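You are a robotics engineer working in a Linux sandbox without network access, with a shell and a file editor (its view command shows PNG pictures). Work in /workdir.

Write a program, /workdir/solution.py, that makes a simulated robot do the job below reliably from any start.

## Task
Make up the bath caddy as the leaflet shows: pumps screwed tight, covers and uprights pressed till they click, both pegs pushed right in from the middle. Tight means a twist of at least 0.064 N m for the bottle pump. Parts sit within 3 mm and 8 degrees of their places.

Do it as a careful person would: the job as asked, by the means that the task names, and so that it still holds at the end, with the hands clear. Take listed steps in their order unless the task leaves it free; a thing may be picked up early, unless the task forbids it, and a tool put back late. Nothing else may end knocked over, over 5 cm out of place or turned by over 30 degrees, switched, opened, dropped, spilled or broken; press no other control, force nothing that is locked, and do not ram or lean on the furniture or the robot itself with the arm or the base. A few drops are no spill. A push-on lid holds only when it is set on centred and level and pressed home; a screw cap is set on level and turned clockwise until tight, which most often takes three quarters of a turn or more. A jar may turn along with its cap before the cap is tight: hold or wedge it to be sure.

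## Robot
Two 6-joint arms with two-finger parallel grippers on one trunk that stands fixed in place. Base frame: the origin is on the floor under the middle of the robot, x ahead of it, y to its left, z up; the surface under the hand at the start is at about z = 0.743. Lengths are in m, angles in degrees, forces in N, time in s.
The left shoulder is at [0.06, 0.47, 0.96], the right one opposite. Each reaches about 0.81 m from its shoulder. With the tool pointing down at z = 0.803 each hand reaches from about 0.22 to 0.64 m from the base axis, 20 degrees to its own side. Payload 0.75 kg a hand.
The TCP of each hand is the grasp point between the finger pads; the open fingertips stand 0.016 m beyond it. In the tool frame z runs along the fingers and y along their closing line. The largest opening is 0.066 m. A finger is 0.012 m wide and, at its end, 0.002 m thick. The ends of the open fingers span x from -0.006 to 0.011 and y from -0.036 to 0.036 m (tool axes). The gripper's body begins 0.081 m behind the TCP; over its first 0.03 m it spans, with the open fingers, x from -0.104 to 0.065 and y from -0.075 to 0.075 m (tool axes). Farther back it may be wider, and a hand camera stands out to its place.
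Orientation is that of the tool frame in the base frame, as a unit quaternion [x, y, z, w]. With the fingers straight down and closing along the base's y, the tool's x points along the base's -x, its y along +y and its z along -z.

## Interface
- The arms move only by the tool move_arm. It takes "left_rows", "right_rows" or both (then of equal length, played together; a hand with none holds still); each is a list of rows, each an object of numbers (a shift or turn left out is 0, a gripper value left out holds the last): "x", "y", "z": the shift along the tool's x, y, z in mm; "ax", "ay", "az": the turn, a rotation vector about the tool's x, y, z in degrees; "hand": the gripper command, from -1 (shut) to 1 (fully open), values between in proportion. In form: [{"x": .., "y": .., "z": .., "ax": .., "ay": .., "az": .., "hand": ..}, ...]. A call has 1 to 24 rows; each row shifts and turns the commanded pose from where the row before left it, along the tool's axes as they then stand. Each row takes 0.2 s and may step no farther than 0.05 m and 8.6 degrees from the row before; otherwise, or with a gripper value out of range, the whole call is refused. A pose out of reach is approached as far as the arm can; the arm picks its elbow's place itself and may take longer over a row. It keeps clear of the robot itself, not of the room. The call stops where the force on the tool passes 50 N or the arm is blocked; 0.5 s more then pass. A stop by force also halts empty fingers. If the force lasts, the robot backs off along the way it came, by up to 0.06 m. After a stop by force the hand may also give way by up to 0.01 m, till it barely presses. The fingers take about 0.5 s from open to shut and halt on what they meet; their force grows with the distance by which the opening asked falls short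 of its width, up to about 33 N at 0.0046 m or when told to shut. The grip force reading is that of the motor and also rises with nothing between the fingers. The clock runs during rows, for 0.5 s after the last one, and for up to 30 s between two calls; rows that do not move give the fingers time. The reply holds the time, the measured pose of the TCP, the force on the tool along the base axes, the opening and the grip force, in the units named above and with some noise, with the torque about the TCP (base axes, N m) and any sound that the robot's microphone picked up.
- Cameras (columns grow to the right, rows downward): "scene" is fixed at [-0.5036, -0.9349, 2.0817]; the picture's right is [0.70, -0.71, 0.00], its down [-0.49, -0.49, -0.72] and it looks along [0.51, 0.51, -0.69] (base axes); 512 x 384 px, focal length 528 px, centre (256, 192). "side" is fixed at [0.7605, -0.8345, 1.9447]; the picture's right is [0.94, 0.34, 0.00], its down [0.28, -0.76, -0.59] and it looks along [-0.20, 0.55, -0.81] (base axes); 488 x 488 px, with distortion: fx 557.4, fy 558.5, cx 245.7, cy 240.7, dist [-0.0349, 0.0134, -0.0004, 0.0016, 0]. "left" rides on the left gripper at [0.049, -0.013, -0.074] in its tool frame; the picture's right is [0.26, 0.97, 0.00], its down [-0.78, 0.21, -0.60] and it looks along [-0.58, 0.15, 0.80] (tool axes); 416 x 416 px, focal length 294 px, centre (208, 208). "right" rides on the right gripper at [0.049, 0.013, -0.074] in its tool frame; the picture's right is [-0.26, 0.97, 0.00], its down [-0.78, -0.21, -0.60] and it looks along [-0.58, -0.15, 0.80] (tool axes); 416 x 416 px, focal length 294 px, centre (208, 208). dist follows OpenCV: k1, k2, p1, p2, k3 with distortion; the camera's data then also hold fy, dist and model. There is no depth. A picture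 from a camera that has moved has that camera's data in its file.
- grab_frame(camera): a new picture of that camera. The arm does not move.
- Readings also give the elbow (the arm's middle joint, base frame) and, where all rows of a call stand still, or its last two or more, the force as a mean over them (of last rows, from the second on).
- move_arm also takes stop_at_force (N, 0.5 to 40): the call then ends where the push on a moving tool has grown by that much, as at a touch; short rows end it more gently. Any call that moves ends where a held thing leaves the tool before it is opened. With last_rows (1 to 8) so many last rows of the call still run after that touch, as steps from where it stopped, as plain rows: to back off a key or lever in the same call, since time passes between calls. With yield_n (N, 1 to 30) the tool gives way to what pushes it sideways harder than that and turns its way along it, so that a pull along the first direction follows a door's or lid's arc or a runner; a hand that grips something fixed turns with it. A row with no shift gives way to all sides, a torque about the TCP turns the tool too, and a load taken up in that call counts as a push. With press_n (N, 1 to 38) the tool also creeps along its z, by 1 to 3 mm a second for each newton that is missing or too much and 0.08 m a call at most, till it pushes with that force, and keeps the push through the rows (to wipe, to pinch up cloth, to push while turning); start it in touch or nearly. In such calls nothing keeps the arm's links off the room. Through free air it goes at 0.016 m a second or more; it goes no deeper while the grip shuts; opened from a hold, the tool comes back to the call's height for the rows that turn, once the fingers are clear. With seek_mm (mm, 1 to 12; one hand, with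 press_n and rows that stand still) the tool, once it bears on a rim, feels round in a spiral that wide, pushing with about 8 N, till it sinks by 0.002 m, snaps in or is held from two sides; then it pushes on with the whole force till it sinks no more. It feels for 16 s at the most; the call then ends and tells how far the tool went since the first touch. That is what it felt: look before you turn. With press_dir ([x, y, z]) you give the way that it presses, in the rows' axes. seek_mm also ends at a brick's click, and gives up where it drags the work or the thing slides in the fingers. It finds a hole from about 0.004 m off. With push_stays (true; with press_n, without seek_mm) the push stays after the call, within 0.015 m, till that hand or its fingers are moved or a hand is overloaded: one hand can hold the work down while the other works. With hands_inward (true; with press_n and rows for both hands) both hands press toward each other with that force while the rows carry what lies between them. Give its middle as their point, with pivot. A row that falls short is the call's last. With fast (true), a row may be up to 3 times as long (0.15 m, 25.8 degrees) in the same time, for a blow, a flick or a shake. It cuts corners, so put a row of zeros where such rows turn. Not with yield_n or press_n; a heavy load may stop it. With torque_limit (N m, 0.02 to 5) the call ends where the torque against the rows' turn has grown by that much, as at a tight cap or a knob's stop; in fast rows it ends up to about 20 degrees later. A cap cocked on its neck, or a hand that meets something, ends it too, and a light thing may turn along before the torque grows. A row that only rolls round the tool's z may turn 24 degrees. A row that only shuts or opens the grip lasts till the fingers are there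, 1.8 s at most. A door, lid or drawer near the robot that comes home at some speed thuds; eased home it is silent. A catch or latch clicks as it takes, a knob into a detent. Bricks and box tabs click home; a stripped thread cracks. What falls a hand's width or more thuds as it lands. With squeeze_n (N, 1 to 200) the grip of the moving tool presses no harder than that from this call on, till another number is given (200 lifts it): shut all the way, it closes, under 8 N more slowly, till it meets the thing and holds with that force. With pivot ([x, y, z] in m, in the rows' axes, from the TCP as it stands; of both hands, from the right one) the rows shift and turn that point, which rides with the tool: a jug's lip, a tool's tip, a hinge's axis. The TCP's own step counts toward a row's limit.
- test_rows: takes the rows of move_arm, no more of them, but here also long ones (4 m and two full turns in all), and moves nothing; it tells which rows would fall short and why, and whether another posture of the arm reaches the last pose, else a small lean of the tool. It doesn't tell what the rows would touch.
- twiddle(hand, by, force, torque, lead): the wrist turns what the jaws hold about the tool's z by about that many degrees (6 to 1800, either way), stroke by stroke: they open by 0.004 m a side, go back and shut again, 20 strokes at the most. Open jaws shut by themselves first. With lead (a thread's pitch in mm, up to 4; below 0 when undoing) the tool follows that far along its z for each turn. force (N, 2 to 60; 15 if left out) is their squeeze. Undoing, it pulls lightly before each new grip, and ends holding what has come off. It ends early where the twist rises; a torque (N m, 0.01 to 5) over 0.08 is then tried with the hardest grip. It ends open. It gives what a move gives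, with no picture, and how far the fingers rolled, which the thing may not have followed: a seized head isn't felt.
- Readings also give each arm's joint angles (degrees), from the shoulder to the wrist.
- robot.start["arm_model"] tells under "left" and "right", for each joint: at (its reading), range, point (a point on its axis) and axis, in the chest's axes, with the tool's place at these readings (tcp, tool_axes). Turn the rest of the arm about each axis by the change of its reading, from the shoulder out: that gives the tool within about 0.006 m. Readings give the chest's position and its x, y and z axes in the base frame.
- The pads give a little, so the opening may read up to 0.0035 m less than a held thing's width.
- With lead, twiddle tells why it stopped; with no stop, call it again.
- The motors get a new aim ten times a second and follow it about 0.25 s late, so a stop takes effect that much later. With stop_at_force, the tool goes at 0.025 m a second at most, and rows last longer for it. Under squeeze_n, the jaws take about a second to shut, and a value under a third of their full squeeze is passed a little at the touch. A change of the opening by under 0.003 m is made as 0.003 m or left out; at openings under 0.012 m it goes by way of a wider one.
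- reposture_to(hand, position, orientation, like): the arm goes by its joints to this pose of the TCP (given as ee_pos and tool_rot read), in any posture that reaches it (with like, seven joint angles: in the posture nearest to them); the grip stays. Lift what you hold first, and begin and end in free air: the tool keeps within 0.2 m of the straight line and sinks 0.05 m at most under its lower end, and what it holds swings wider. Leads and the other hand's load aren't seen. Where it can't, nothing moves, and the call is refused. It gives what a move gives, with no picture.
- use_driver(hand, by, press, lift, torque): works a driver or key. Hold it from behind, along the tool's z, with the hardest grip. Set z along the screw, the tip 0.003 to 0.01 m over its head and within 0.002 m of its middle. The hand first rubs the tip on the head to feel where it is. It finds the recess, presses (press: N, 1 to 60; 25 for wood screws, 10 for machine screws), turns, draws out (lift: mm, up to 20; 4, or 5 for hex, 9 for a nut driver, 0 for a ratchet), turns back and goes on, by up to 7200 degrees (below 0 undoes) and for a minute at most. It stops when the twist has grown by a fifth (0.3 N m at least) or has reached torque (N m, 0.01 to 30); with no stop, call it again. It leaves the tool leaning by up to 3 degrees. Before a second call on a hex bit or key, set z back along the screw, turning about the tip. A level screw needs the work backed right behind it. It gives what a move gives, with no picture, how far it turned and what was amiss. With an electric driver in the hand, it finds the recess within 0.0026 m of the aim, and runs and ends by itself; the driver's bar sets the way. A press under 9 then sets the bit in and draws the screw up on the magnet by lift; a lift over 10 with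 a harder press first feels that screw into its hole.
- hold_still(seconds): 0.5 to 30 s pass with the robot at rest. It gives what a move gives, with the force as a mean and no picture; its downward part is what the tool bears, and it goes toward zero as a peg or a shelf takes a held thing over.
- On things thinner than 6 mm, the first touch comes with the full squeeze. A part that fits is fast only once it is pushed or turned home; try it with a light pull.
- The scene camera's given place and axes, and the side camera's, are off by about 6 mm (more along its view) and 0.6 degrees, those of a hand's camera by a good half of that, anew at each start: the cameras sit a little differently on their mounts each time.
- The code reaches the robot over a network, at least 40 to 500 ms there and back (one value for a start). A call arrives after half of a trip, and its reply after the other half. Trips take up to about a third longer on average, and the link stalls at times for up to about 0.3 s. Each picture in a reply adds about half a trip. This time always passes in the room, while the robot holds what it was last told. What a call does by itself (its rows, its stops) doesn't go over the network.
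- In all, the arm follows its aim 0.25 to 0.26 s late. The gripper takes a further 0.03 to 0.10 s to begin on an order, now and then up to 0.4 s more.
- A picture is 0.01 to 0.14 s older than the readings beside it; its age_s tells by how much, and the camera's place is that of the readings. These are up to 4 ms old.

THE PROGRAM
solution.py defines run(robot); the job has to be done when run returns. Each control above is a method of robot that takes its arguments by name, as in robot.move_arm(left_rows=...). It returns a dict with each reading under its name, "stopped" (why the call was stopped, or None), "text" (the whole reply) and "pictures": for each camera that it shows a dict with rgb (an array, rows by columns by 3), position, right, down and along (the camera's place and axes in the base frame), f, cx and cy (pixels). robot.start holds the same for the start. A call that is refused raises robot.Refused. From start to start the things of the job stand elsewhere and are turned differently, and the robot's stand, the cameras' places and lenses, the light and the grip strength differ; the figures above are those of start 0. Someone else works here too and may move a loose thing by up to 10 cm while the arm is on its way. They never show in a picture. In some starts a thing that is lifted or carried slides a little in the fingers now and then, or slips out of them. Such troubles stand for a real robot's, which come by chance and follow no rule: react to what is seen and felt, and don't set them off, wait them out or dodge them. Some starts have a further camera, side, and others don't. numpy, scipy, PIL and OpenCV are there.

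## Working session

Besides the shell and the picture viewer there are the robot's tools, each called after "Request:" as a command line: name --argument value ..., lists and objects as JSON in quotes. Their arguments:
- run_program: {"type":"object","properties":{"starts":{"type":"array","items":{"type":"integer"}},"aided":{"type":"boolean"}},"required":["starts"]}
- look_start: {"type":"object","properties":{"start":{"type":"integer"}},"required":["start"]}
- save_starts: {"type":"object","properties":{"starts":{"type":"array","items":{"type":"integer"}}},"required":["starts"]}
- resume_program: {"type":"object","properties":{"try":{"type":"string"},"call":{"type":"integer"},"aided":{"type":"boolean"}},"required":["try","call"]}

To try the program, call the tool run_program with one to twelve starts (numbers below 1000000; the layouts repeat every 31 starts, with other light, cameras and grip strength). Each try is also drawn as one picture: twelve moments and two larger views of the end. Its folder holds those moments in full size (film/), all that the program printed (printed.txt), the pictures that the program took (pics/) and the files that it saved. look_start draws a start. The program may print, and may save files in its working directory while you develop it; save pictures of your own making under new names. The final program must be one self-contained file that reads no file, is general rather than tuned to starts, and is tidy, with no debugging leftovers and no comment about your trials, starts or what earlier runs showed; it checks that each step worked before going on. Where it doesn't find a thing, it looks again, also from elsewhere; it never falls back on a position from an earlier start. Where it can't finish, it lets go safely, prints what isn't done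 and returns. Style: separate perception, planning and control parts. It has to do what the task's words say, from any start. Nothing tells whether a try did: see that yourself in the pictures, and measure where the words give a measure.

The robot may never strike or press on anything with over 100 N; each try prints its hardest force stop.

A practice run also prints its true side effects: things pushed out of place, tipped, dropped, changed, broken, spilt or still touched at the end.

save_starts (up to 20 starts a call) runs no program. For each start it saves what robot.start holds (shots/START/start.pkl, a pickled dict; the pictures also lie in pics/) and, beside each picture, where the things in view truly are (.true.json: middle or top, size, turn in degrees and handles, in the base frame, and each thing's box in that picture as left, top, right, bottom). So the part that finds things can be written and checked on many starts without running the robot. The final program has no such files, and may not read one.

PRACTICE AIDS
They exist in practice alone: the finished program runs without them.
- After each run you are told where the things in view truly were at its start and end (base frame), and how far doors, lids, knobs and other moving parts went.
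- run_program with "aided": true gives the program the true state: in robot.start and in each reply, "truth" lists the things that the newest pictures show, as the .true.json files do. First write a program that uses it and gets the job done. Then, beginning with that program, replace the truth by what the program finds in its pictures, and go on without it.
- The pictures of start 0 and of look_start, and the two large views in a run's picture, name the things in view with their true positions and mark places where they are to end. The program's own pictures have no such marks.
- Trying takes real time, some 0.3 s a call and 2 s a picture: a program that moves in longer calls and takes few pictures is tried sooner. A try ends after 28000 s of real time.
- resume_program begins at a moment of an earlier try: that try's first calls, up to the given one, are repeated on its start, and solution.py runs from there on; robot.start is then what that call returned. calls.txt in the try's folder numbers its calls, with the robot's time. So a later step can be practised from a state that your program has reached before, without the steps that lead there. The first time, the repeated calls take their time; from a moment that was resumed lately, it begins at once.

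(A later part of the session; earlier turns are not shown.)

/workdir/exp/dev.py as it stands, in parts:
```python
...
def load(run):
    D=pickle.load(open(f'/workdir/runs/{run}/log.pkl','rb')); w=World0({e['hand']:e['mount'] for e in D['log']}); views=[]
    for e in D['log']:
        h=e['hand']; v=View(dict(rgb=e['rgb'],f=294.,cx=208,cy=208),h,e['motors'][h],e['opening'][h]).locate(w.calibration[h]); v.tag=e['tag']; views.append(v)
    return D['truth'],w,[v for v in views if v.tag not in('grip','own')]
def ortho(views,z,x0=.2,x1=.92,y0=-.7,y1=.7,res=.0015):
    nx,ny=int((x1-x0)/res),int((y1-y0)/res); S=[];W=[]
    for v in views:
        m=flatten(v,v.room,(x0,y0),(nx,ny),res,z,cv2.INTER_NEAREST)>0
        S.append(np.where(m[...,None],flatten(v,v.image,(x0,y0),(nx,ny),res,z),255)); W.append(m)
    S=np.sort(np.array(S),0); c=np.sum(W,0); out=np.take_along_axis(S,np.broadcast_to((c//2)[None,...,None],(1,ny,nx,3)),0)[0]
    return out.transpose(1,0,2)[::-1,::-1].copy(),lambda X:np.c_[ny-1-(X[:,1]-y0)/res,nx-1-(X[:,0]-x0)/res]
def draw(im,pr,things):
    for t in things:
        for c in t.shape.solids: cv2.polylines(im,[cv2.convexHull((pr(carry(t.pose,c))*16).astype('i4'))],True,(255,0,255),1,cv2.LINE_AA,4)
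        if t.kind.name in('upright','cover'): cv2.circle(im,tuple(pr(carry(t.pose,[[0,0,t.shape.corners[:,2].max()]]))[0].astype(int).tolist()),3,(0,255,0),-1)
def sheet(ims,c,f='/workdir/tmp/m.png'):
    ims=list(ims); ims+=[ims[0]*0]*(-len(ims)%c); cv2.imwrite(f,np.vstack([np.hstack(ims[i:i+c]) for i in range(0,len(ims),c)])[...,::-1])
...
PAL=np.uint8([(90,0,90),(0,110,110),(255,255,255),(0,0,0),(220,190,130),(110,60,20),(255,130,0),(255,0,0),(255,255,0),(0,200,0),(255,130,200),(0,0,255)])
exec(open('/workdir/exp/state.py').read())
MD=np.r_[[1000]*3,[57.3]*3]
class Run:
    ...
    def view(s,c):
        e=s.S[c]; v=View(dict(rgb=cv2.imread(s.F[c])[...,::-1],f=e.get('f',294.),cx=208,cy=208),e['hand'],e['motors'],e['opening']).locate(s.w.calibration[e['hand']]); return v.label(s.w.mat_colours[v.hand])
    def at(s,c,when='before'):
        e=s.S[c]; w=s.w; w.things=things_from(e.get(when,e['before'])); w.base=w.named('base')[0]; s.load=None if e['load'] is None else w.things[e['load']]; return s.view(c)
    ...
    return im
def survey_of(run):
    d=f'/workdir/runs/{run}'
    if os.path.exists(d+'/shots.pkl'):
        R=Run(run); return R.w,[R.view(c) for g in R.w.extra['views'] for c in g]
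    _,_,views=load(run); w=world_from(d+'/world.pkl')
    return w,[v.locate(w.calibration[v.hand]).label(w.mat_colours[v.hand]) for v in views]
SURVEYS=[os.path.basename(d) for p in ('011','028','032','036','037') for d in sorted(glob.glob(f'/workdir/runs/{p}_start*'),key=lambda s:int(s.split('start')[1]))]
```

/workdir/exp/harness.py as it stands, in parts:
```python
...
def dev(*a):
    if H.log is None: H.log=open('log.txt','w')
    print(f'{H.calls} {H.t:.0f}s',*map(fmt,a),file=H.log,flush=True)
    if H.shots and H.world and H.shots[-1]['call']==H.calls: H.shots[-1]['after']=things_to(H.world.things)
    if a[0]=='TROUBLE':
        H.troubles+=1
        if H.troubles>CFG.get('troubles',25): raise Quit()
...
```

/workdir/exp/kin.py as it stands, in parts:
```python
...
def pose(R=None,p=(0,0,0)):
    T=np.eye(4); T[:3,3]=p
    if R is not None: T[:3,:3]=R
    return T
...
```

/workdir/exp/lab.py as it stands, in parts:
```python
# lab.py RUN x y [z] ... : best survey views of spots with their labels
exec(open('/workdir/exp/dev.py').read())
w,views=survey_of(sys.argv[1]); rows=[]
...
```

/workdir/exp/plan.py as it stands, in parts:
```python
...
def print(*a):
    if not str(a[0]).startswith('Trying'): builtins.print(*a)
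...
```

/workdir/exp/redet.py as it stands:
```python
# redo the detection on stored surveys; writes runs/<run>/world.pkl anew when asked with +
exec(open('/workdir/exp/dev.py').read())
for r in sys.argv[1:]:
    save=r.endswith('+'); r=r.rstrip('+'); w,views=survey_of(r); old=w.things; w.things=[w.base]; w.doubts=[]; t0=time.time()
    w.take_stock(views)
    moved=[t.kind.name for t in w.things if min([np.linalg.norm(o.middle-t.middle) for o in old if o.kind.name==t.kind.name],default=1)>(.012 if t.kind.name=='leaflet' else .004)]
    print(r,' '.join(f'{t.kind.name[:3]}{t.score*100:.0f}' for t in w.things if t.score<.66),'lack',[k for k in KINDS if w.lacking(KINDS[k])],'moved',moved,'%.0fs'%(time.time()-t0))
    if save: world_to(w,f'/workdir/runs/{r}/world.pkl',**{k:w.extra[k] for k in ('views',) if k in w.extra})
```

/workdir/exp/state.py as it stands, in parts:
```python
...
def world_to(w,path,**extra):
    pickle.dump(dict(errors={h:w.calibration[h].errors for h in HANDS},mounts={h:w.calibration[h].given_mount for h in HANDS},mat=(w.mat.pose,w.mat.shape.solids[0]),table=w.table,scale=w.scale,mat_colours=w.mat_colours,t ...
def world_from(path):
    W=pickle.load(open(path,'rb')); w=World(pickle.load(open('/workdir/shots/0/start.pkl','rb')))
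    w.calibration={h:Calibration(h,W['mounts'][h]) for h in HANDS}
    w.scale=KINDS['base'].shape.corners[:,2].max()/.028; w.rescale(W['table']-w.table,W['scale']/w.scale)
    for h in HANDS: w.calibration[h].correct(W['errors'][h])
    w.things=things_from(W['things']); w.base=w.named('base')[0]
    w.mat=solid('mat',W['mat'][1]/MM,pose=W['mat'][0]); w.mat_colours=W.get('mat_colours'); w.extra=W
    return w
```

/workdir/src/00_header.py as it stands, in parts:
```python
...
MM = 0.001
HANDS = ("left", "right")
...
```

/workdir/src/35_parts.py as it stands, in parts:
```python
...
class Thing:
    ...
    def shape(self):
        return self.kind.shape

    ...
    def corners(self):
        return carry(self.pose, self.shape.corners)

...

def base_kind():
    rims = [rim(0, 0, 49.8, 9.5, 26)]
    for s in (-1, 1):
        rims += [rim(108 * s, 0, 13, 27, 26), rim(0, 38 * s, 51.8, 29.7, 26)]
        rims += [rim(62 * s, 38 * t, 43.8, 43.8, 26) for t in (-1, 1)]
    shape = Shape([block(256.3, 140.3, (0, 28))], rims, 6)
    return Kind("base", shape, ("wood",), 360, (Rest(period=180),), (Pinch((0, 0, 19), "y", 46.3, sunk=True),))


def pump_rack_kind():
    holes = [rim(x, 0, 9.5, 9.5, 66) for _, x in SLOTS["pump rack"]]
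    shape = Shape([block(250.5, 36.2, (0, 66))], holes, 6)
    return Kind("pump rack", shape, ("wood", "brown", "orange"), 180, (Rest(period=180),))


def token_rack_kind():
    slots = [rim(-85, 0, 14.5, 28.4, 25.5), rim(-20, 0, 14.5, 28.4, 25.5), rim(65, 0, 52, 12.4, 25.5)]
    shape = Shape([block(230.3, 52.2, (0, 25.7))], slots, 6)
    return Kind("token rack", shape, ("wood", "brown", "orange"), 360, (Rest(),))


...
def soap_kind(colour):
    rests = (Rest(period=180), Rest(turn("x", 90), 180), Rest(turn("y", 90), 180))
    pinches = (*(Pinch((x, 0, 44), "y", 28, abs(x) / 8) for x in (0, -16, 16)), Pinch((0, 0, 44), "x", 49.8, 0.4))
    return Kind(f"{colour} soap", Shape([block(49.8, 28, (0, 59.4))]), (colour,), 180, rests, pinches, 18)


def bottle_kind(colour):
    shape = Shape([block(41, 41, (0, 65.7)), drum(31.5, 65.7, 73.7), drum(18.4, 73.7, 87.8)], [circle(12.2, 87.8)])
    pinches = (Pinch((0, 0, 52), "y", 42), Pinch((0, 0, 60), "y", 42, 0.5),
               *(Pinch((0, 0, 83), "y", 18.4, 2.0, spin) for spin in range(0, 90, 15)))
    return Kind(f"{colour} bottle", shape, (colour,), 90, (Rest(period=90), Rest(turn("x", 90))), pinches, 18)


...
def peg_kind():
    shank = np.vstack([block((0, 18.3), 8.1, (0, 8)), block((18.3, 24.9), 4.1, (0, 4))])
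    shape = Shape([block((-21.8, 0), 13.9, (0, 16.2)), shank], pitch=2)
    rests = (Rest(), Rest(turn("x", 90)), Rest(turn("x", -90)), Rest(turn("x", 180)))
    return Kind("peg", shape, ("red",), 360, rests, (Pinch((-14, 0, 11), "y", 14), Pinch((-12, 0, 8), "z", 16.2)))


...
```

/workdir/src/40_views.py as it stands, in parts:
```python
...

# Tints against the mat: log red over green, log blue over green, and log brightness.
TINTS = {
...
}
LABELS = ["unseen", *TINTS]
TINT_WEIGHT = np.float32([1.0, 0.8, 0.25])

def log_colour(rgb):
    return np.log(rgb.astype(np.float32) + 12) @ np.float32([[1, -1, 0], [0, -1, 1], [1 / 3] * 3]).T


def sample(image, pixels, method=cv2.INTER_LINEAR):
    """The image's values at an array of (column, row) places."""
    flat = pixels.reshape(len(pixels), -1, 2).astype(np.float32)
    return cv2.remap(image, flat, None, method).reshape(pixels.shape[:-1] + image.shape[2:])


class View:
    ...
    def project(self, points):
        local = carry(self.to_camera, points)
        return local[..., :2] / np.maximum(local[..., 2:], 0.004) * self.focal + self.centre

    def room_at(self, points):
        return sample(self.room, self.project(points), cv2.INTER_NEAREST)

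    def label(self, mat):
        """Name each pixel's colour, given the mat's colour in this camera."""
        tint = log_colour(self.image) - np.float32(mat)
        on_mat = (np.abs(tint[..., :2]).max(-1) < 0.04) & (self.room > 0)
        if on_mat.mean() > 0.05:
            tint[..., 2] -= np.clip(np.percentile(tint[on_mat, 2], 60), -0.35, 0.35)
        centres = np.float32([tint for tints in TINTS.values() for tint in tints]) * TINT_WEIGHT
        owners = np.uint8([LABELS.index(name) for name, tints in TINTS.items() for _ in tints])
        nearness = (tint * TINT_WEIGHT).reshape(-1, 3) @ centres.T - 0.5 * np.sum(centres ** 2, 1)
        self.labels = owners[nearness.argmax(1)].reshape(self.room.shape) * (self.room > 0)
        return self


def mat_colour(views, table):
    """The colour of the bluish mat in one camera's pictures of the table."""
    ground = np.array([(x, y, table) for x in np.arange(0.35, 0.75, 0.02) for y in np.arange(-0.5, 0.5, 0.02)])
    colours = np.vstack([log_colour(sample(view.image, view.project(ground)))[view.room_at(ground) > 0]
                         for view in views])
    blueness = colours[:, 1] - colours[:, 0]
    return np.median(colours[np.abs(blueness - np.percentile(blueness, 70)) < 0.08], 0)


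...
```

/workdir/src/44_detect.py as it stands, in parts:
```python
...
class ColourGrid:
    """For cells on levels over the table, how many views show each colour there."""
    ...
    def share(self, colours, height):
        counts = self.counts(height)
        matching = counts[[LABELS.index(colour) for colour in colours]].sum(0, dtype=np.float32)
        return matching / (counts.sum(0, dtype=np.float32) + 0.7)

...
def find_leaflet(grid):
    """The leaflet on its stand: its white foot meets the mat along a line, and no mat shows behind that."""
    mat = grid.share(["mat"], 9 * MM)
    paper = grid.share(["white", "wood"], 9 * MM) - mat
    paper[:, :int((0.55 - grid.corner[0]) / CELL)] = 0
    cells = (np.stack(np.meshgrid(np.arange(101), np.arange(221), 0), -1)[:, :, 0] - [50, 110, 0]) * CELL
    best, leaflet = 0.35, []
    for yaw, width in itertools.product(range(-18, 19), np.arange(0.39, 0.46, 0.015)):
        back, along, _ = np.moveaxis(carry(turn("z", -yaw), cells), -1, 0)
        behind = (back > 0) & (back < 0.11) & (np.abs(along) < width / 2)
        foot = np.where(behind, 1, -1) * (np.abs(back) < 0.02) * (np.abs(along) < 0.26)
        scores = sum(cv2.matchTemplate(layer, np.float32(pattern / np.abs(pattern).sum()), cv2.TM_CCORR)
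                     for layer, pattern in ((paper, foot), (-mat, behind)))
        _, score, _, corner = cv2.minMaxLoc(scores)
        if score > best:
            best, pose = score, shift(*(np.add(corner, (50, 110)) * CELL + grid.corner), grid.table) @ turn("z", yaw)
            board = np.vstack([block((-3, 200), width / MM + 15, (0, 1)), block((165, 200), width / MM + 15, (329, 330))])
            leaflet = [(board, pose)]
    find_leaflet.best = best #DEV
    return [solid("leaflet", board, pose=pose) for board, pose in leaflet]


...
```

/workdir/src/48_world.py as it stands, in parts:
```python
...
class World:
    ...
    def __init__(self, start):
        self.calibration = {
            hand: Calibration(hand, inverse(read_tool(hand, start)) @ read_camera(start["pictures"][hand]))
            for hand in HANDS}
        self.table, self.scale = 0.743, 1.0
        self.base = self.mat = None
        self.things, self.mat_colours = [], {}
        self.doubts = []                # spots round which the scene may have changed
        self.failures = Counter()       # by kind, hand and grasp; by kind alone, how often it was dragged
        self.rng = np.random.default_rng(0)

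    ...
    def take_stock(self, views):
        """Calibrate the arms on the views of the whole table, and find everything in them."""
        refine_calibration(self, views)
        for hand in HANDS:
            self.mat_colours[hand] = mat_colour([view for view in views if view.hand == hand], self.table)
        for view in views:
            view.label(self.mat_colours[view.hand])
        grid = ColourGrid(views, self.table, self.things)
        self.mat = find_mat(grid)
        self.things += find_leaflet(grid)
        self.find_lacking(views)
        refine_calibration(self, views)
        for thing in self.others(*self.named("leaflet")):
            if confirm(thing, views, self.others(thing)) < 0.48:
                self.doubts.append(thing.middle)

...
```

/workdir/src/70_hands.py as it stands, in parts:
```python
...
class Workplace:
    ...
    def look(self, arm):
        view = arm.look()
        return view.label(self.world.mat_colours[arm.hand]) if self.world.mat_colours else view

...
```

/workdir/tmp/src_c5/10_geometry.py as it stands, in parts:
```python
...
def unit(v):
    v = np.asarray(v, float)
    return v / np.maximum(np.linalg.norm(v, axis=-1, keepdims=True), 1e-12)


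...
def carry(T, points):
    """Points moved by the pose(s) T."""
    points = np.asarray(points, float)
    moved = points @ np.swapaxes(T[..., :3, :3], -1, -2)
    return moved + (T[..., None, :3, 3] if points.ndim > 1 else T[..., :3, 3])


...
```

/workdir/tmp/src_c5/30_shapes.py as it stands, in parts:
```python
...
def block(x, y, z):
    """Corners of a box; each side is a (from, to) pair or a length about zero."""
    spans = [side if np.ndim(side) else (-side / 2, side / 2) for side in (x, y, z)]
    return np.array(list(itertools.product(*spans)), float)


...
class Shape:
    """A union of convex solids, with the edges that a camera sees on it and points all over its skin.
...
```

```bash
cd /workdir && cat tools/rep.py; cat > tools/rep.py <<'E'
import glob
def path(f):
    return '/workdir/'+f if '/' in f else glob.glob(f'/workdir/src/{f}*')[0]
def rep(f,*p):
    f=path(f); s=open(f).read()
    for a,b in zip(p[::2],p[1::2]):
        assert s.count(a)==1,(f,s.count(a),a[:70]); s=s.replace(a,b)
    open(f,'w').write(s)
def between(f,a,b,new):
    f=path(f); s=open(f).read(); i=s.index(a); j=s.index(b,i+1) if b else len(s); open(f,'w').write(s[:i]+new+s[j:])
E
tools/ed <<'E'
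between('40_views','# Tints against the mat','LABELS = ','''# Tints: log red over green and log blue over green, against grey; and log brightness, against the mat.
# The mat's own tints are against its colour.
TINTS = {
    "mat": [(-0.03, 0.01, 0), (0.01, -0.02, -0.38), (-0.01, 0, -0.8)],
    "white": [(0.05, -0.03, 0.73), (0.01, -0.01, 0.37), (0.06, -0.1, -0.29)],
    "black": [(0.04, -0.01, -0.42), (-0.01, 0.03, -0.97)],
    "wood": [(0.18, -0.3, 0.64), (0.17, -0.49, 0.21), (0.15, -0.33, -0.38)],
    "brown": [(0.26, -0.18, -0.16), (0.17, -0.08, -0.97)],
    "orange": [(0.43, -0.49, 0.27), (0.49, -1.08, -0.03), (0.47, -0.51, -0.29)],
    "red": [(0.69, -0.27, -0.08), (0.87, -0.26, -0.65)],
    "yellow": [(0.26, -1.0, 0), (0.22, -1.68, -0.21)],
    "green": [(-0.2, -0.39, -0.31)],
    "pink": [(0.39, 0.07, 0.21)],
    "blue": [(-0.13, 0.35, -0.23), (-0.34, 0.55, -0.67)],
}
''')
rep('40_views','[1.0, 0.8, 0.25]','[1.0, 0.86, 0.15]',
'''    def label(self, mat):
        """Name each pixel's colour, given the mat's colour in this camera."""
''','''    def label(self, mat, grey):
        """Name each pixel's colour, given how the mat and a grey look in this camera."""
''',
'''        centres = np.float32([tint for tints in TINTS.values() for tint in tints]) * TINT_WEIGHT
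''','''        centres = TINT_WEIGHT * np.float32([(grey - mat) * [1, 1, 0] * (name != "mat") + centre
                                            for name, tints in TINTS.items() for centre in tints])
''',
'''def mat_colour(views, table):
    """The colour of the bluish mat in one camera's pictures of the table."""''','''def reference_colours(views, table):
    """The colours of the bluish mat and of the grey fingers in one camera's pictures of the table."""''',
'''    return np.median(colours[np.abs(blueness - np.percentile(blueness, 70)) < 0.08], 0)''',
'''    mat = np.median(colours[np.abs(blueness - np.percentile(blueness, 70)) < 0.08], 0)
    return mat, np.median(np.vstack([log_colour(view.image[view.room == 0][::20]) for view in views]), 0)''')
rep('48_world','''            self.mat_colours[hand] = mat_colour([view''','''            self.colours[hand] = reference_colours([view''','view.label(self.mat_colours[view.hand])','view.label(*self.colours[view.hand])','self.things, self.mat_colours','self.things, self.colours')
rep('70_hands','view.label(self.world.mat_colours[arm.hand]) if self.world.mat_colours else view','view.label(*self.world.colours[arm.hand]) if self.world.colours else view')
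rep('35_parts','''shape, ("wood", "brown", "orange"), 180''','''shape, RACK_COLOURS, 180''','''shape, ("wood", "brown", "orange"), 360''','''shape, RACK_COLOURS, 360''',
'Shape([block(49.8, 28, (0, 59.4))]), (colour,), 180','Shape([block(49.8, 28, (0, 59.4))]), LOOKS.get(colour, (colour,)), 180',
'shape, (colour,), 90','shape, LOOKS.get(colour, (colour,)), 90','shape, ("red",), 360','shape, ("red", "pink"), 360',
'def base_kind():','''RACK_COLOURS = ("wood", "brown", "orange", "yellow")
LOOKS = {"yellow": ("yellow", "wood", "orange"), "orange": ("orange", "yellow")}     # what a colour may pass for


def base_kind():''')
rep('exp/dev.py','v.label(s.w.mat_colours[v.hand])','v.label(*s.w.colours[v.hand])','.label(w.mat_colours[v.hand])','.label(*w.colours[v.hand])')
rep('exp/state.py','mat_colours=w.mat_colours','colours=w.colours',"w.mat_colours=W.get('mat_colours')","w.colours=W.get('colours') or pickle.load(open(path.rsplit('/',1)[0]+'/world.pkl','rb')).get('colours') or {h:(m,m+[.11,-.1,0]) for h,m in W['mat_colours'].items()}")
E
cat exp/lab.py; cat src/30_shapes.py | sed -n 1,111p; sed -n 125,250p src/40_views.py
```

```text
def rep(f,*pairs):
    f='/workdir/'+f; s=open(f).read()
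    for a,b in zip(pairs[::2],pairs[1::2]):
        assert s.count(a)==1,(f,s.count(a),a); s=s.replace(a,b)
    open(f,'w').write(s)
def between(f,a,b,new):
    f='/workdir/'+f; s=open(f).read(); i=s.index(a); j=s.index(b,i+1) if b else len(s); open(f,'w').write(s[:i]+new+s[j:])
# lab.py RUN x y [z] ... : best survey views of spots with their labels
exec(open('/workdir/exp/dev.py').read())
w,views=survey_of(sys.argv[1]); rows=[]
for a in sys.argv[2:]:
    x,y,z=map(float,a.split(',')); p=np.array([x,y,w.table+z]); t=Thing(KINDS['cover'],shift(*p-.025*UP)); A=[];B=[]
    for v in best_views(t,views,4):
        A.append(virt(v,p,.08,170)[0]); im=v.image; v.image=PAL[v.labels]; B.append(virt(v,p,.08,170)[0]); v.image=im
        print(v.hand,(log_colour(sample(v.image,v.project(p[None])))-w.mat_colours[v.hand])[0],end=' ')
    rows+=A+B; print()
print(w.mat_colours); sheet(rows,8)
# ======================================================================================================
# Solid models
# ======================================================================================================

def block(x, y, z):
    """Corners of a box; each side is a (from, to) pair or a length about zero."""
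    spans = [side if np.ndim(side) else (-side / 2, side / 2) for side in (x, y, z)]
    return np.array(list(itertools.product(*spans)), float)


def circle(diameter, z, sides=24):
    angle = np.arange(sides) * 2 * np.pi / sides
    return np.c_[np.cos(angle) * diameter / 2, np.sin(angle) * diameter / 2, np.full(sides, float(z))]


def drum(diameter, bottom, top, sides=24):
    return np.vstack([circle(diameter, bottom, sides), circle(diameter, top, sides)])


def rim(x, y, length, width, z):
    """A level rectangle, as a closed outline."""
    return np.array([[x + i * length / 2, y + j * width / 2, z] for i, j in ((-1, -1), (1, -1), (1, 1), (-1, 1))])


def skin(solids, pitch):
    """Points all over the faces of convex solids, about pitch apart and with the corners among them."""
    points = list(solids)
    for corners in solids:
        for a, b, c in corners[ConvexHull(corners).simplices]:
            n = 1 + int(2 * np.linalg.norm([a - b, b - c, c - a], axis=1).max() / pitch)
            points.append([a + (b - a) * i / n + (c - a) * j / n for i in range(n + 1) for j in range(n + 1 - i)])
    points, kept = np.vstack(points), []
    while len(points):
        kept.append(points[0])
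        points = points[np.linalg.norm(points - points[0], axis=1) > 0.8 * pitch]
    return np.array(kept) * MM


class Shape:
    """A union of convex solids, with the edges that a camera sees on it and points all over its skin.

    Solids are given by their corners; marks are closed outlines on a face, such as the rim of a pocket.
    """

    def __init__(self, solids, marks=(), pitch=4.0):
        hulls = [ConvexHull(corners * MM) for corners in solids]
        faces = [np.unique(hull.equations.round(7), axis=0) for hull in hulls]
        self.solids = [hull.points for hull in hulls]
        self.planes = np.vstack(faces)
        self.first_plane = np.cumsum([0] + [len(planes) for planes in faces[:-1]])
        edges = [edge for hull in hulls for edge in self._hull_edges(hull)]
        for outline in marks:
            normal = unit(np.cross(outline[1] - outline[0], outline[2] - outline[1]))
            edges += [(a * MM, b * MM, normal, normal) for a, b in zip(outline, np.roll(outline, -1, 0))]
        self._sample_edges(edges, pitch * MM)
        corners = np.vstack(self.solids)
        scatter = np.random.default_rng(0).uniform(corners.min(0), corners.max(0), (1000, 3))
        self.core = scatter[self.distance(scatter) < -MM][:80]
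        self.skin = skin(solids, max(6.0, np.ptp(corners, axis=0).max() / MM / 18))
        self.resize(1.0)

    @staticmethod
    def _hull_edges(hull):
        for i, (corners, neighbours) in enumerate(zip(hull.simplices, hull.neighbors)):
            for opposite, j in enumerate(neighbours):
                normals = hull.equations[[i, j], :3]
                if i < j and normals[0] @ normals[1] < 0.9995:
                    yield (*hull.points[np.delete(corners, opposite)], *normals)

    def _sample_edges(self, edges, pitch):
        rows = []
        for a, b, normal, other in edges:
            count = max(1, round(np.linalg.norm(b - a) / pitch))
            rows += [(a + (b - a) * (i + 0.5) / count, unit(b - a), normal, other) for i in range(count)]
        points, tangents, normals, others = np.swapaxes(np.array(rows), 0, 1)
        bend = np.sum(normals * others, 1)
        mark = bend > 0.9999
        probes = [points + 0.3 * MM * unit(v) for v in (normals - others, others - normals, normals + others)]
        keep = mark | np.all([self.distance(probe) > 0 for probe in probes], 0)
        self.points, self.tangents = points[keep], tangents[keep]
        self.normals = np.stack([normals[keep], others[keep]])
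        self.sharp = (mark | (bend < 0.6))[keep]

    def resize(self, factor):
        self.points, self.core, self.skin = self.points * factor, self.core * factor, self.skin * factor
        self.planes = self.planes * [1, 1, 1, factor]
        self.solids = [corners * factor for corners in self.solids]
        self.corners = np.vstack(self.solids)
        self.middle = (self.corners.min(0) + self.corners.max(0)) / 2
        self.radius = np.linalg.norm(self.corners - self.middle, axis=1).max()

    def distance(self, points):
        """A lower bound of each point's distance from the shape, negative inside."""
        heights = points @ self.planes[:, :3].T + self.planes[:, 3]
        return np.maximum.reduceat(heights, self.first_plane, -1).min(-1)

    def hides(self, points, eye):
        """Which of the points the shape hides from the eye."""
        start = points @ self.planes[:, :3].T + self.planes[:, 3]
        slope = self.planes[:, :3] @ eye + self.planes[:, 3] - start + 1e-12
        crossing = -start / slope
        enter = np.maximum.reduceat(np.where(slope < 0, crossing, 0), self.first_plane, 1)
        leave = np.minimum.reduceat(np.where(slope > 0, crossing, 1), self.first_plane, 1)
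        return (np.maximum(enter, 0) < np.minimum(leave, 1)).any(1)

    def edges_facing(self, eye):
        """Indices of the edge points that face the eye, and which of them lie on an outline."""
        front = np.sum(self.normals * unit(eye - self.points), -1)
        outline = (front[0] > 0) != (front[1] > 0)
        index = np.flatnonzero(outline | (self.sharp & (front.min(0) > 0.15)))
        return index, outline[index]
        before, on, after = (sample(self.view.image, line + along[:, None] * k).astype(np.float32) for k in (-1, 0, 1))
        profile = (before + on + after) / 3
        slope = np.linalg.norm(profile[:, 2:] - profile[:, :-2], axis=2)
        skew = np.linalg.norm(after - before, axis=2)[:, 2:-2] / 2
        left, centre, right = slope[:, :-2], slope[:, 1:-1], slope[:, 2:]
        peaks = centre * ((centre >= left) & (centre >= right) & (centre > 1.5 * skew))
        best = np.arange(self.count), (peaks / (1 + (steps[2:-2] / reach) ** 2)).argmax(1)
        fine = 0.25 * (left - right)[best] / np.minimum((left - 2 * centre + right)[best], -1e-6)
        self.pixels = pixels + self.across * (steps[2:-2][best[1]] + np.clip(fine, -0.3, 0.3))[:, None]
        self.weight = np.clip((peaks[best] - 3) / 7, 0, 1)

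    def linearised(self):
        """The model's points, the gradients of their pixel positions across the edges, and the misses."""
        view = self.view
        points = carry(self.thing.pose, self.thing.shape.points[self.index])
        local = carry(view.to_camera, points)
        pixels = local[:, :2] / local[:, 2:] * view.focal
        pulls = np.c_[self.across * view.focal, -np.sum(self.across * pixels, 1)] / local[:, 2:]
        return points, pulls @ view.camera[:3, :3].T, np.sum((self.pixels - view.centre - pixels) * self.across, 1)

    def hits(self):
        """For each point, how surely the picture has an edge within a pixel or half a millimetre of it."""
        _, pulls, miss = self.linearised()
        return self.weight * (np.abs(miss) < np.maximum(1.0, 0.6 * MM * np.linalg.norm(pulls, axis=1)))


def find_edges(views, things, others, reach):
    found = (Edges(view, thing, others, reach) for view in views for thing in things)
    return [edges for edges in found if edges.count > 3]


def edge_support(found):
    """The share of the modelled edges that the pictures bear out; outlines count most."""
    if not found:
        return 0.0
    importance = np.concatenate([np.where(edges.outline, 1.0, 0.4) for edges in found])
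    return float(np.concatenate([edges.hits() for edges in found]) @ importance / (importance.sum() + 5))


def robust_step(system, miss, weight, tolerance, spread, so_far):
    """One Gauss-Newton step that discounts outliers; spread is the prior's, so_far the way already gone."""
    step = np.zeros(system.shape[1])
    for slack in (3, 1.5, 1, 1):
        trust = weight / (1 + ((miss - system @ step) / (tolerance * slack)) ** 2)
        normal = system.T @ (system * trust[:, None]) + np.diag(spread ** -2.0)
        step = np.linalg.solve(normal, system.T @ (trust * miss) - so_far / spread ** 2)
    return step


def leeway(across=10.0, up=0.001, tilt=0.001, spin=15.0):
    """Prior spread of a pose: millimetres across and up, degrees of tilt and of spin."""
    return np.r_[np.array([across, across, up]) * MM, np.radians([tilt, tilt, spin])]


def move_together(things, motion):
    """Move things as one body; a round thing alone is not spun about its axis, since no picture shows that."""
    for thing in things:
        pose = screw(unscrew(motion @ thing.pose))
        if len(things) == 1 and not thing.kind.period:
            pose[:3, :3] = (swing(thing.pose[:3, 2], pose[:3, 2]) @ thing.pose)[:3, :3]
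        thing.pose = pose


def fit_things(things, views, others, spread, reaches=(5, 3, 2), frame=None):
    """Move the things, as one body, onto the edges in the views; returns the edges' support.

    The spread holds along and about the axes of the frame, by default an upright one in the first thing's middle.
    """
    frame = shift(*things[0].middle) if frame is None else frame
    so_far, found = np.zeros(6), []
    for reach in reaches:
        found = find_edges(views, things, [*things, *others], reach)
        if not found:
            break
        points, pulls, miss = map(np.concatenate, zip(*(edges.linearised() for edges in found)))
        blur = np.hypot(0.9, 0.4 * MM * np.linalg.norm(pulls, axis=1))
        points, pulls = carry(inverse(frame), points), pulls @ frame[:3, :3] / blur[:, None]
        weight = np.concatenate([edges.weight for edges in found])
        step = robust_step(np.c_[pulls, np.cross(points, pulls)], miss / blur, weight, reach / 4, spread, so_far)
        so_far += step
        move_together(things, frame @ screw(step) @ inverse(frame))
    return edge_support(found)


def best_fit(things, views, others, spread, frame, jolts, handicap, enough=1.0):
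    """Fit things from one jolted start after another until the support is enough, and keep the best fit."""
    start, best = things[0].pose, (-1.0, 0.0, None)
    for jolt in jolts:
        move_together(things, frame @ screw(jolt) @ inverse(frame) @ start @ inverse(things[0].pose))
        support = fit_things(things, views, others, spread, (9, 5, 3, 2), frame)
        best = max(best, (support - handicap * jolt.any(), support, things[0].pose), key=lambda trial: trial[0])
        if best[1] >= enough:
            break
    move_together(things, best[2] @ inverse(things[0].pose))
    return best[1]


def track(things, views, others, spread, scatter, enough, frame=None):
    """Fit things where they are thought to be and, while the support is not enough, from places scattered round."""
    frame = shift(*things[0].middle) if frame is None else frame
    jolts = np.random.default_rng(0).normal(size=(24, 6)) * scatter * np.linspace(0, 1, 24)[:, None] ** 0.3
    return best_fit(things, views, others, spread, frame, jolts, 0.08, enough)


def fit_lengthwise(thing, views, others, spread):
    """Fit a thing; if it is long and lies level, also from places along its length, since its sides match anywhere."""
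    extent = np.ptp(thing.shape.corners, axis=0)
    along = thing.pose[:3, extent.argmax()]
    slender = extent.max() > 3 * np.median(extent) and abs(along[2]) < 0.4
    jolts = np.outer((0, 8, -8, 16, -16, 24, -24, 34, -34) if slender else 0, np.r_[along[:2] * MM, np.zeros(4)])
    return best_fit([thing], views, others, spread, shift(*thing.middle), jolts, 0.015)


def best_views(thing, views, count):
    """The views that show most of a thing, from close by and from different sides."""
    points = carry(thing.pose, thing.shape.points[::max(1, len(thing.shape.points) // 30)])
    sights = np.array([view.eye for view in views]) - thing.middle
    merit = np.array([np.mean(view.room_at(points) > 1) for view in views]) / np.linalg.norm(sights, axis=1)
    chosen = []
    while len(chosen) < count and merit.max() > 0:
        chosen.append(merit.argmax())
        merit *= np.clip(angle_between(sights, sights[chosen[-1]]) / 25, 0.3, 1)
        merit[chosen[-1]] = 0
    return [views[i] for i in chosen]
```

```bash
cd /workdir && export OMP_NUM_THREADS=1; tools/ed <<'E'
rep('44_detect','''paper = grid.share(["white", "wood"], 9 * MM) - mat''','''paper = 2 * grid.share(["white"], 9 * MM) - grid.share(TINTS, 9 * MM)''','np.arange(0.39, 0.46, 0.015)','np.arange(0.37, 0.475, 0.01)')
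rep('exp/dev.py','''def survey_of(run):
''','''def survey_of(run):
    w,views=survey_of0(run); w.colours={h:reference_colours([v for v in views if v.hand==h],w.table) for h in HANDS}
    return w,[v.label(*w.colours[v.hand]) for v in views]
def survey_of0(run):
''')
E
cat > tmp/a.py <<'E'
exec(open('/workdir/exp/dev.py').read())
ims=[]
for r in SURVEYS[int(sys.argv[1])::2]:
    w,views=survey_of(r); grid=ColourGrid(views,w.table,[w.base]); L=find_leaflet(grid)
    im,pr=ortho(views,w.table+.009,x0=.62,x1=.86,y0=-.4,y1=.4,res=.0025); draw(im,pr,L); cv2.putText(im,'%s %.2f %.0f'%(r[9:],find_leaflet.best,np.ptp(L[0].shape.corners[:,1])*1000-15),(2,92),0,.4,(255,255,0)); ims.append(im)
sheet(ims,3,f'/workdir/tmp/m{sys.argv[1]}.png')
E
python tmp/a.py 0 & python tmp/a.py 1; wait; python -c "
import cv2,numpy as np; cv2.imwrite('tmp/m.png',np.hstack([cv2.imread(f'tmp/m{i}.png') for i in (0,1)]))"
```

```text
(no output)
```

View /workdir/tmp/m.png

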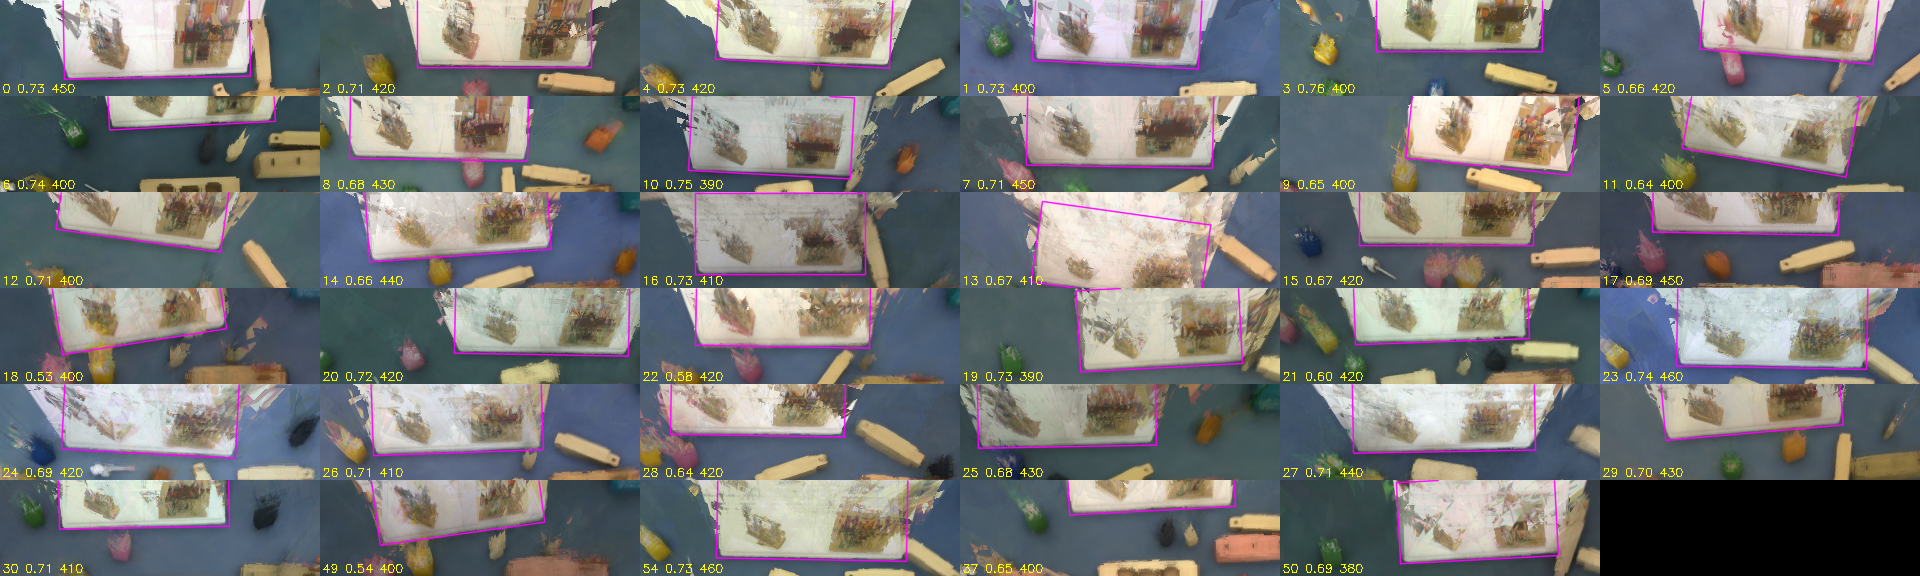

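```bash
cd /workdir && export OMP_NUM_THREADS=1; ls -d runs/{011,028,032,036,037}_start* | sed 's/runs.//' | sort -t t -k3 -n > tmp/surveys.txt; time (cat tmp/surveys.txt | xargs -P2 -n3 python exp/redet.py | cut -c5-150)
```

```text
Still running in the background as job /tmp/bash_jobs.1000/16863048fcdd (pid 9746).
```

```bash
cat /tmp/bash_jobs.1000/16863048fcdd/stdout /tmp/bash_jobs.1000/16863048fcdd/stderr| sed 's/lea0 //; s/lack \[\] //; s/moved \[\] //'; cd /workdir; grep -ah " gate " runs/0{28,32,36,37}_*/log.txt | sed 's/[][]//g' | awk '{lag=$7-($4-10); b=int(lag+10)-10; n[int($4/10)*10" "b]++} END{for(k in n) print k, n[k]}' | sort -n -k1 -k2 | awk '{if($1!=g){printf "\n%s: ",$1; g=$1}; printf "%s:%s ",$2,$3}'
```

```text
start3 32s
start4 bla63 28s
start5 blu62 30s
start0 moved ['leaflet', 'token rack'] 32s
start1 blu64 31s
start2 29s
start6 blu64 bla50 31s
start7 33s
start8 blu64 cov63 cov55 cov55 37s
start9 upr49 cov54 37s
start10 gre62 blu60 31s
start11 gre63 bla60 moved ['handle'] 31s
start12 31s
start13 gre64 blu54 cov66 cov61 32s
start14 blu62 moved ['pump'] 34s
start15 cov48 33s
start16 upr66 tok42 moved ['leaflet'] 34s
start17 blu54 lack ['pump'] 33s
start18 gre61 blu61 cov61 33s
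start19 cov58 33s
start20 blu64 30s
start21 bla51 tok60 33s
start22 gre65 blu54 32s
start23 blu64 35s
start24 blu65 32s
start25 gre56 blu57 bla63 cov53 cov46 cov42 33s
start26 blu62 tok66 28s
start27 blu60 30s
start28 cov64 37s
start29 blu61 32s
start50 gre66 blu62 bla59 upr41 moved ['leaflet', 'yellow bottle', 'upright'] 33s
start54 cov65 32s
start30 blu65 cov62 moved ['black soap'] 33s
start37 blu64 31s
start49 29s

real	10m29.981s
user	20m14.037s
sys	0m7.396s
0:10 1:19 2:29 3:11 4:1 6:9 7:19 8:10 9:18 10:25 
10: -2:1 -1:1 0:2 7:1 
20: -8:1 -4:1 -3:8 -2:17 -1:63 0:63 1:58 2:14 3:5 4:2 5:4 6:16 7:14 8:7 9:13 10:14 11:2 13:1 
30: -2:1 0:2 2:1 5:1 10:17 11:26 12:4 
40: -4:3 -3:4 -2:1 -1:17 0:20 1:20 2:7 3:2 4:1 9:2 10:1 11:3 12:2 13:1 
60: -3:4 -2:1 -1:7 0:20 1:11 2:7 
70: -5:1 -2:1 -1:10 0:7 1:3 3:1 
```

```bash
cd /workdir && export OMP_NUM_THREADS=1; cat > exp/cv1.py <<'E'
exec(open('/workdir/exp/dev.py').read())
ims=[];D=[]
for r in SURVEYS[11:]:
    R=Run(r); last=-9
    for c,e in R.S.items():
        if e['load'] is not None and e['before'][e['load']][0]=='cover':
            if c-last>12:
                v=R.at(c,'after'); t=R.load; top=t.shape.corners[:,2].max(); ends=carry(t.pose,[[0,0,0],[0,0,top]]); cs=[unit(v.eye-ends[0])@-t.pose[:3,2],unit(v.eye-ends[1])@t.pose[:3,2]]; i=int(np.argmax(cs))
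                rad=t.shape.corners[:,0].max(); g=np.mgrid[-1.25:1.25:100j,-1.25:1.25:100j]*rad; ex=unit(np.cross(t.pose[:3,2],v.eye-ends[i])); ey=np.cross(ex,t.pose[:3,2])
                P=ends[i]+g[0][...,None]*ey+g[1][...,None]*ex; im=sample(v.image,v.project(P)); D.append((r,c,i,cs[i],im.copy(),v.room_at(P)))
                cv2.putText(im,f'{len(D)-1} {"BT"[i]} {cs[i]:.1f}',(1,10),0,.35,(255,0,0)); ims.append(im)
            last=c
pickle.dump(D,open('/workdir/tmp/cv1.pkl','wb')); sheet(ims,16); print(len(D))
E
python exp/cv1.py
```

```text
101
```

View /workdir/tmp/m.png

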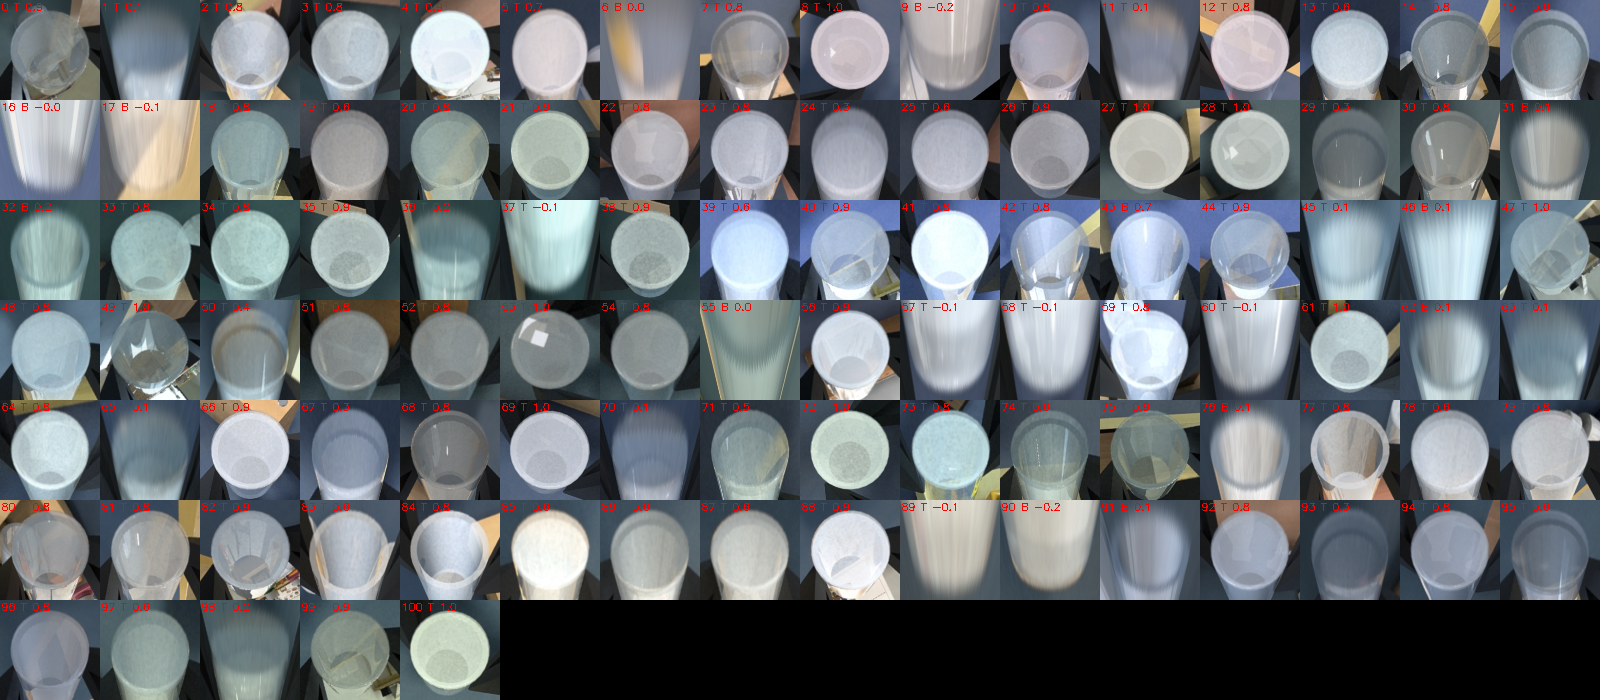

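```bash
cd /workdir && cat > tmp/a.py <<'E'
import glob,re,numpy as np
from collections import defaultdict
R=defaultdict(list)
for f in sorted(glob.glob('runs/03[267]_*/log.txt')):
    L=[l.replace('[','').replace(']','').split() for l in open(f,errors='ignore')]; kind=None
    for i,l in enumerate(L):
        if l[2:3]==['MOVE']: kind=l[3] if l[4] in('left','right') else l[4]
        if l[2:3]==['gate'] and L[i-1][2]=='over':
            g=float(l[3]); lag=float(l[6])-g+10; o=float(L[i-1][5]); n=L[i+1]
            R[kind,g>30].append((lag,o,float(n[5])+3*(n[2]=='bottom') if n[2] in('over','bottom') else 99))
np.set_printoptions(precision=1,suppress=True,linewidth=200)
for k,v in R.items():
    v=np.array(v); p=v[v[:,2]<99]; print(k,len(v),len(p),'lag',np.sort(p[:,0])[-6:],'rel',np.sort(p[:,0]-p[:,1])[-6:],'next',np.sort(p[:,2])[-6:],'blocked',np.sort(v[v[:,2]==99,0])[:5])
E
python tmp/a.py; grep -a -B12 -A3 "upside" runs/03[267]*/log.txt | grep -aE "gate|upside|MOVE" | cut -c6-110 | head -20
```

```text
('token', False) 16 16 lag [1.  1.1 1.2 1.3 2.2 4.4] rel [1.  1.2 1.4 1.7 1.8 3.8] next [ 2.6  2.7  2.7  3.2  3.4 19.2] blocked []
('soap', False) 31 28 lag [1.5 1.6 1.6 3.  3.2 5.1] rel [2.1 2.5 2.7 2.7 3.7 4.4] next [3.7 3.8 4.6 5.1 6.4 7.1] blocked [ 8.6  8.7 10.1]
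('bottle', False) 63 49 lag [1.5 1.5 1.6 1.9 1.9 2.8] rel [1.9 1.9 2.1 2.2 3.  4. ] next [4.3 4.4 4.4 4.5 4.5 4.7] blocked [5.1 6.  6.2 6.3 6.4]
('pump', True) 54 54 lag [1.8 1.8 2.3 2.4 2.8 3.1] rel [2.3 2.4 2.6 3.1 3.5 4.3] next [0.6 0.7 0.8 0.9 0.9 1.2] blocked []
('pump', False) 70 43 lag [3.2 3.2 3.3 3.8 3.9 4.9] rel [4.5 4.6 4.7 4.8 5.7 5.8] next [4.1 4.2 4.6 4.7 4.9 6.4] blocked [6.6 6.9 7.  7.5 7.5]
('cover', True) 64 58 lag [2.1 2.1 2.2 3.  3.5 4.8] rel [2.5 2.9 3.  3.4 3.5 4.9] next [1.  1.1 1.1 1.1 1.6 5.8] blocked [ 9.5 10.7 11.4 11.7 11.9]
('cover', False) 59 56 lag [2.1 2.2 2.2 2.6 2.8 6. ] rel [2.9 2.9 2.9 3.4 3.4 6.6] next [7.8 7.9 8.  8.1 8.3 8.3] blocked [ 1.8  3.1 10.3]
('upright', False) 20 14 lag [0.2 0.4 0.6 0.7 1.  1.4] rel [0.6 0.8 1.1 1.7 1.7 2.3] next [3.5 3.6 3.7 3.7 4.  4.1] blocked [-1.8 -1.1  7.   7.3  7.9]
('handle', False) 3 3 lag [-2.6 -2.5  1.9] rel [-2.6 -2.1  1.1] next [2.8 3.2 3.6] blocked []
('handle', True) 4 4 lag [-1.4  0.1  0.2  2.3] rel [-1.7 -1.   1.5  2.9] next [2.8 3.4 3.5 3.6] blocked []
036_start23/log.txt-858 1815s gate 41.5 [2.6 -3.6 44.6 -1.1 -1.1 0.1]
036_start23/log.txt-869 1842s gate 41.5 [2.6 -2.5 43.4 -0.8 -1.4 0.1]
036_start23/log.txt:871 1845s TROUBLE the cover is upside down
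036_start23/log.txt-895 1895s MOVE cover left 6 final cost 2.43 3.34 at [338.2 107.2 749.3] tilt 46.9 q [
036_start24/log.txt-688 1533s gate 45.3 [-0.1 -3.8 47 -1 0.1 0.3]
036_start24/log.txt-699 1564s gate 45.3 [-0.1 -3.5 46.7 -1.3 0.1 0.4]
036_start24/log.txt:701 1567s TROUBLE the cover is upside down
036_start24/log.txt-726 1622s MOVE cover left 6 final cost 1.46 2.21 at [414.6 446.8 768.2] tilt 45.0 q [
037_start37/log.txt-1334 2808s gate 40.3 [1.1 4.1 39.8 1.5 -0 -0]
037_start37/log.txt-1347 2845s gate 40.3 [1.3 3.4 41 1.5 -0 0.1]
037_start37/log.txt:1348 2847s TROUBLE the cover is upside down
```

```bash
cd /workdir && grep -a -B4 -A5 "left the tool" runs/0{2[6-9],3[0-7]}*/log.txt | grep -av "start37" | cut -c6-135 | head -70
```

```text
037_start54/log.txt-812 1821s twist 0.19 [-0.9 -0.1 10.7] 0.00
037_start54/log.txt-813 1823s stroke 319.3 638.6 False False [-0.4 -0.1 -2] 23.3
037_start54/log.txt-816 1830s grip [0.7 1.1 -0.6 0.3 -0.5 0.7] 23.7
037_start54/log.txt-819 1839s twist 0.11 [4.9 3.7 10.3] -7.10
037_start54/log.txt:820 1840s    >> stopped in row 1 (right hand): the held thing left the tool
037_start54/log.txt:821 1841s TROUBLE the right arm was stopped (stopped in row 1 (right hand): the held thing left the tool; the 
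037_start54/log.txt-824 1848s caddy 0.79 263 [-2.4 13.4 -2.4 -0.8 0.3 -1.3]
037_start54/log.txt-824 1848s host [0.1 0.1 -0]
037_start54/log.txt-828 1858s grip [-0.1 -0.4 0.2 -0.1 0 0] 23.9
037_start54/log.txt-830 1862s    >> stopped in row 3 (right hand): the torque grew by the amount asked
037_start54/log.txt-831 1863s twist 0.05 [-2.9 -4.6 0.6] 0.20
```

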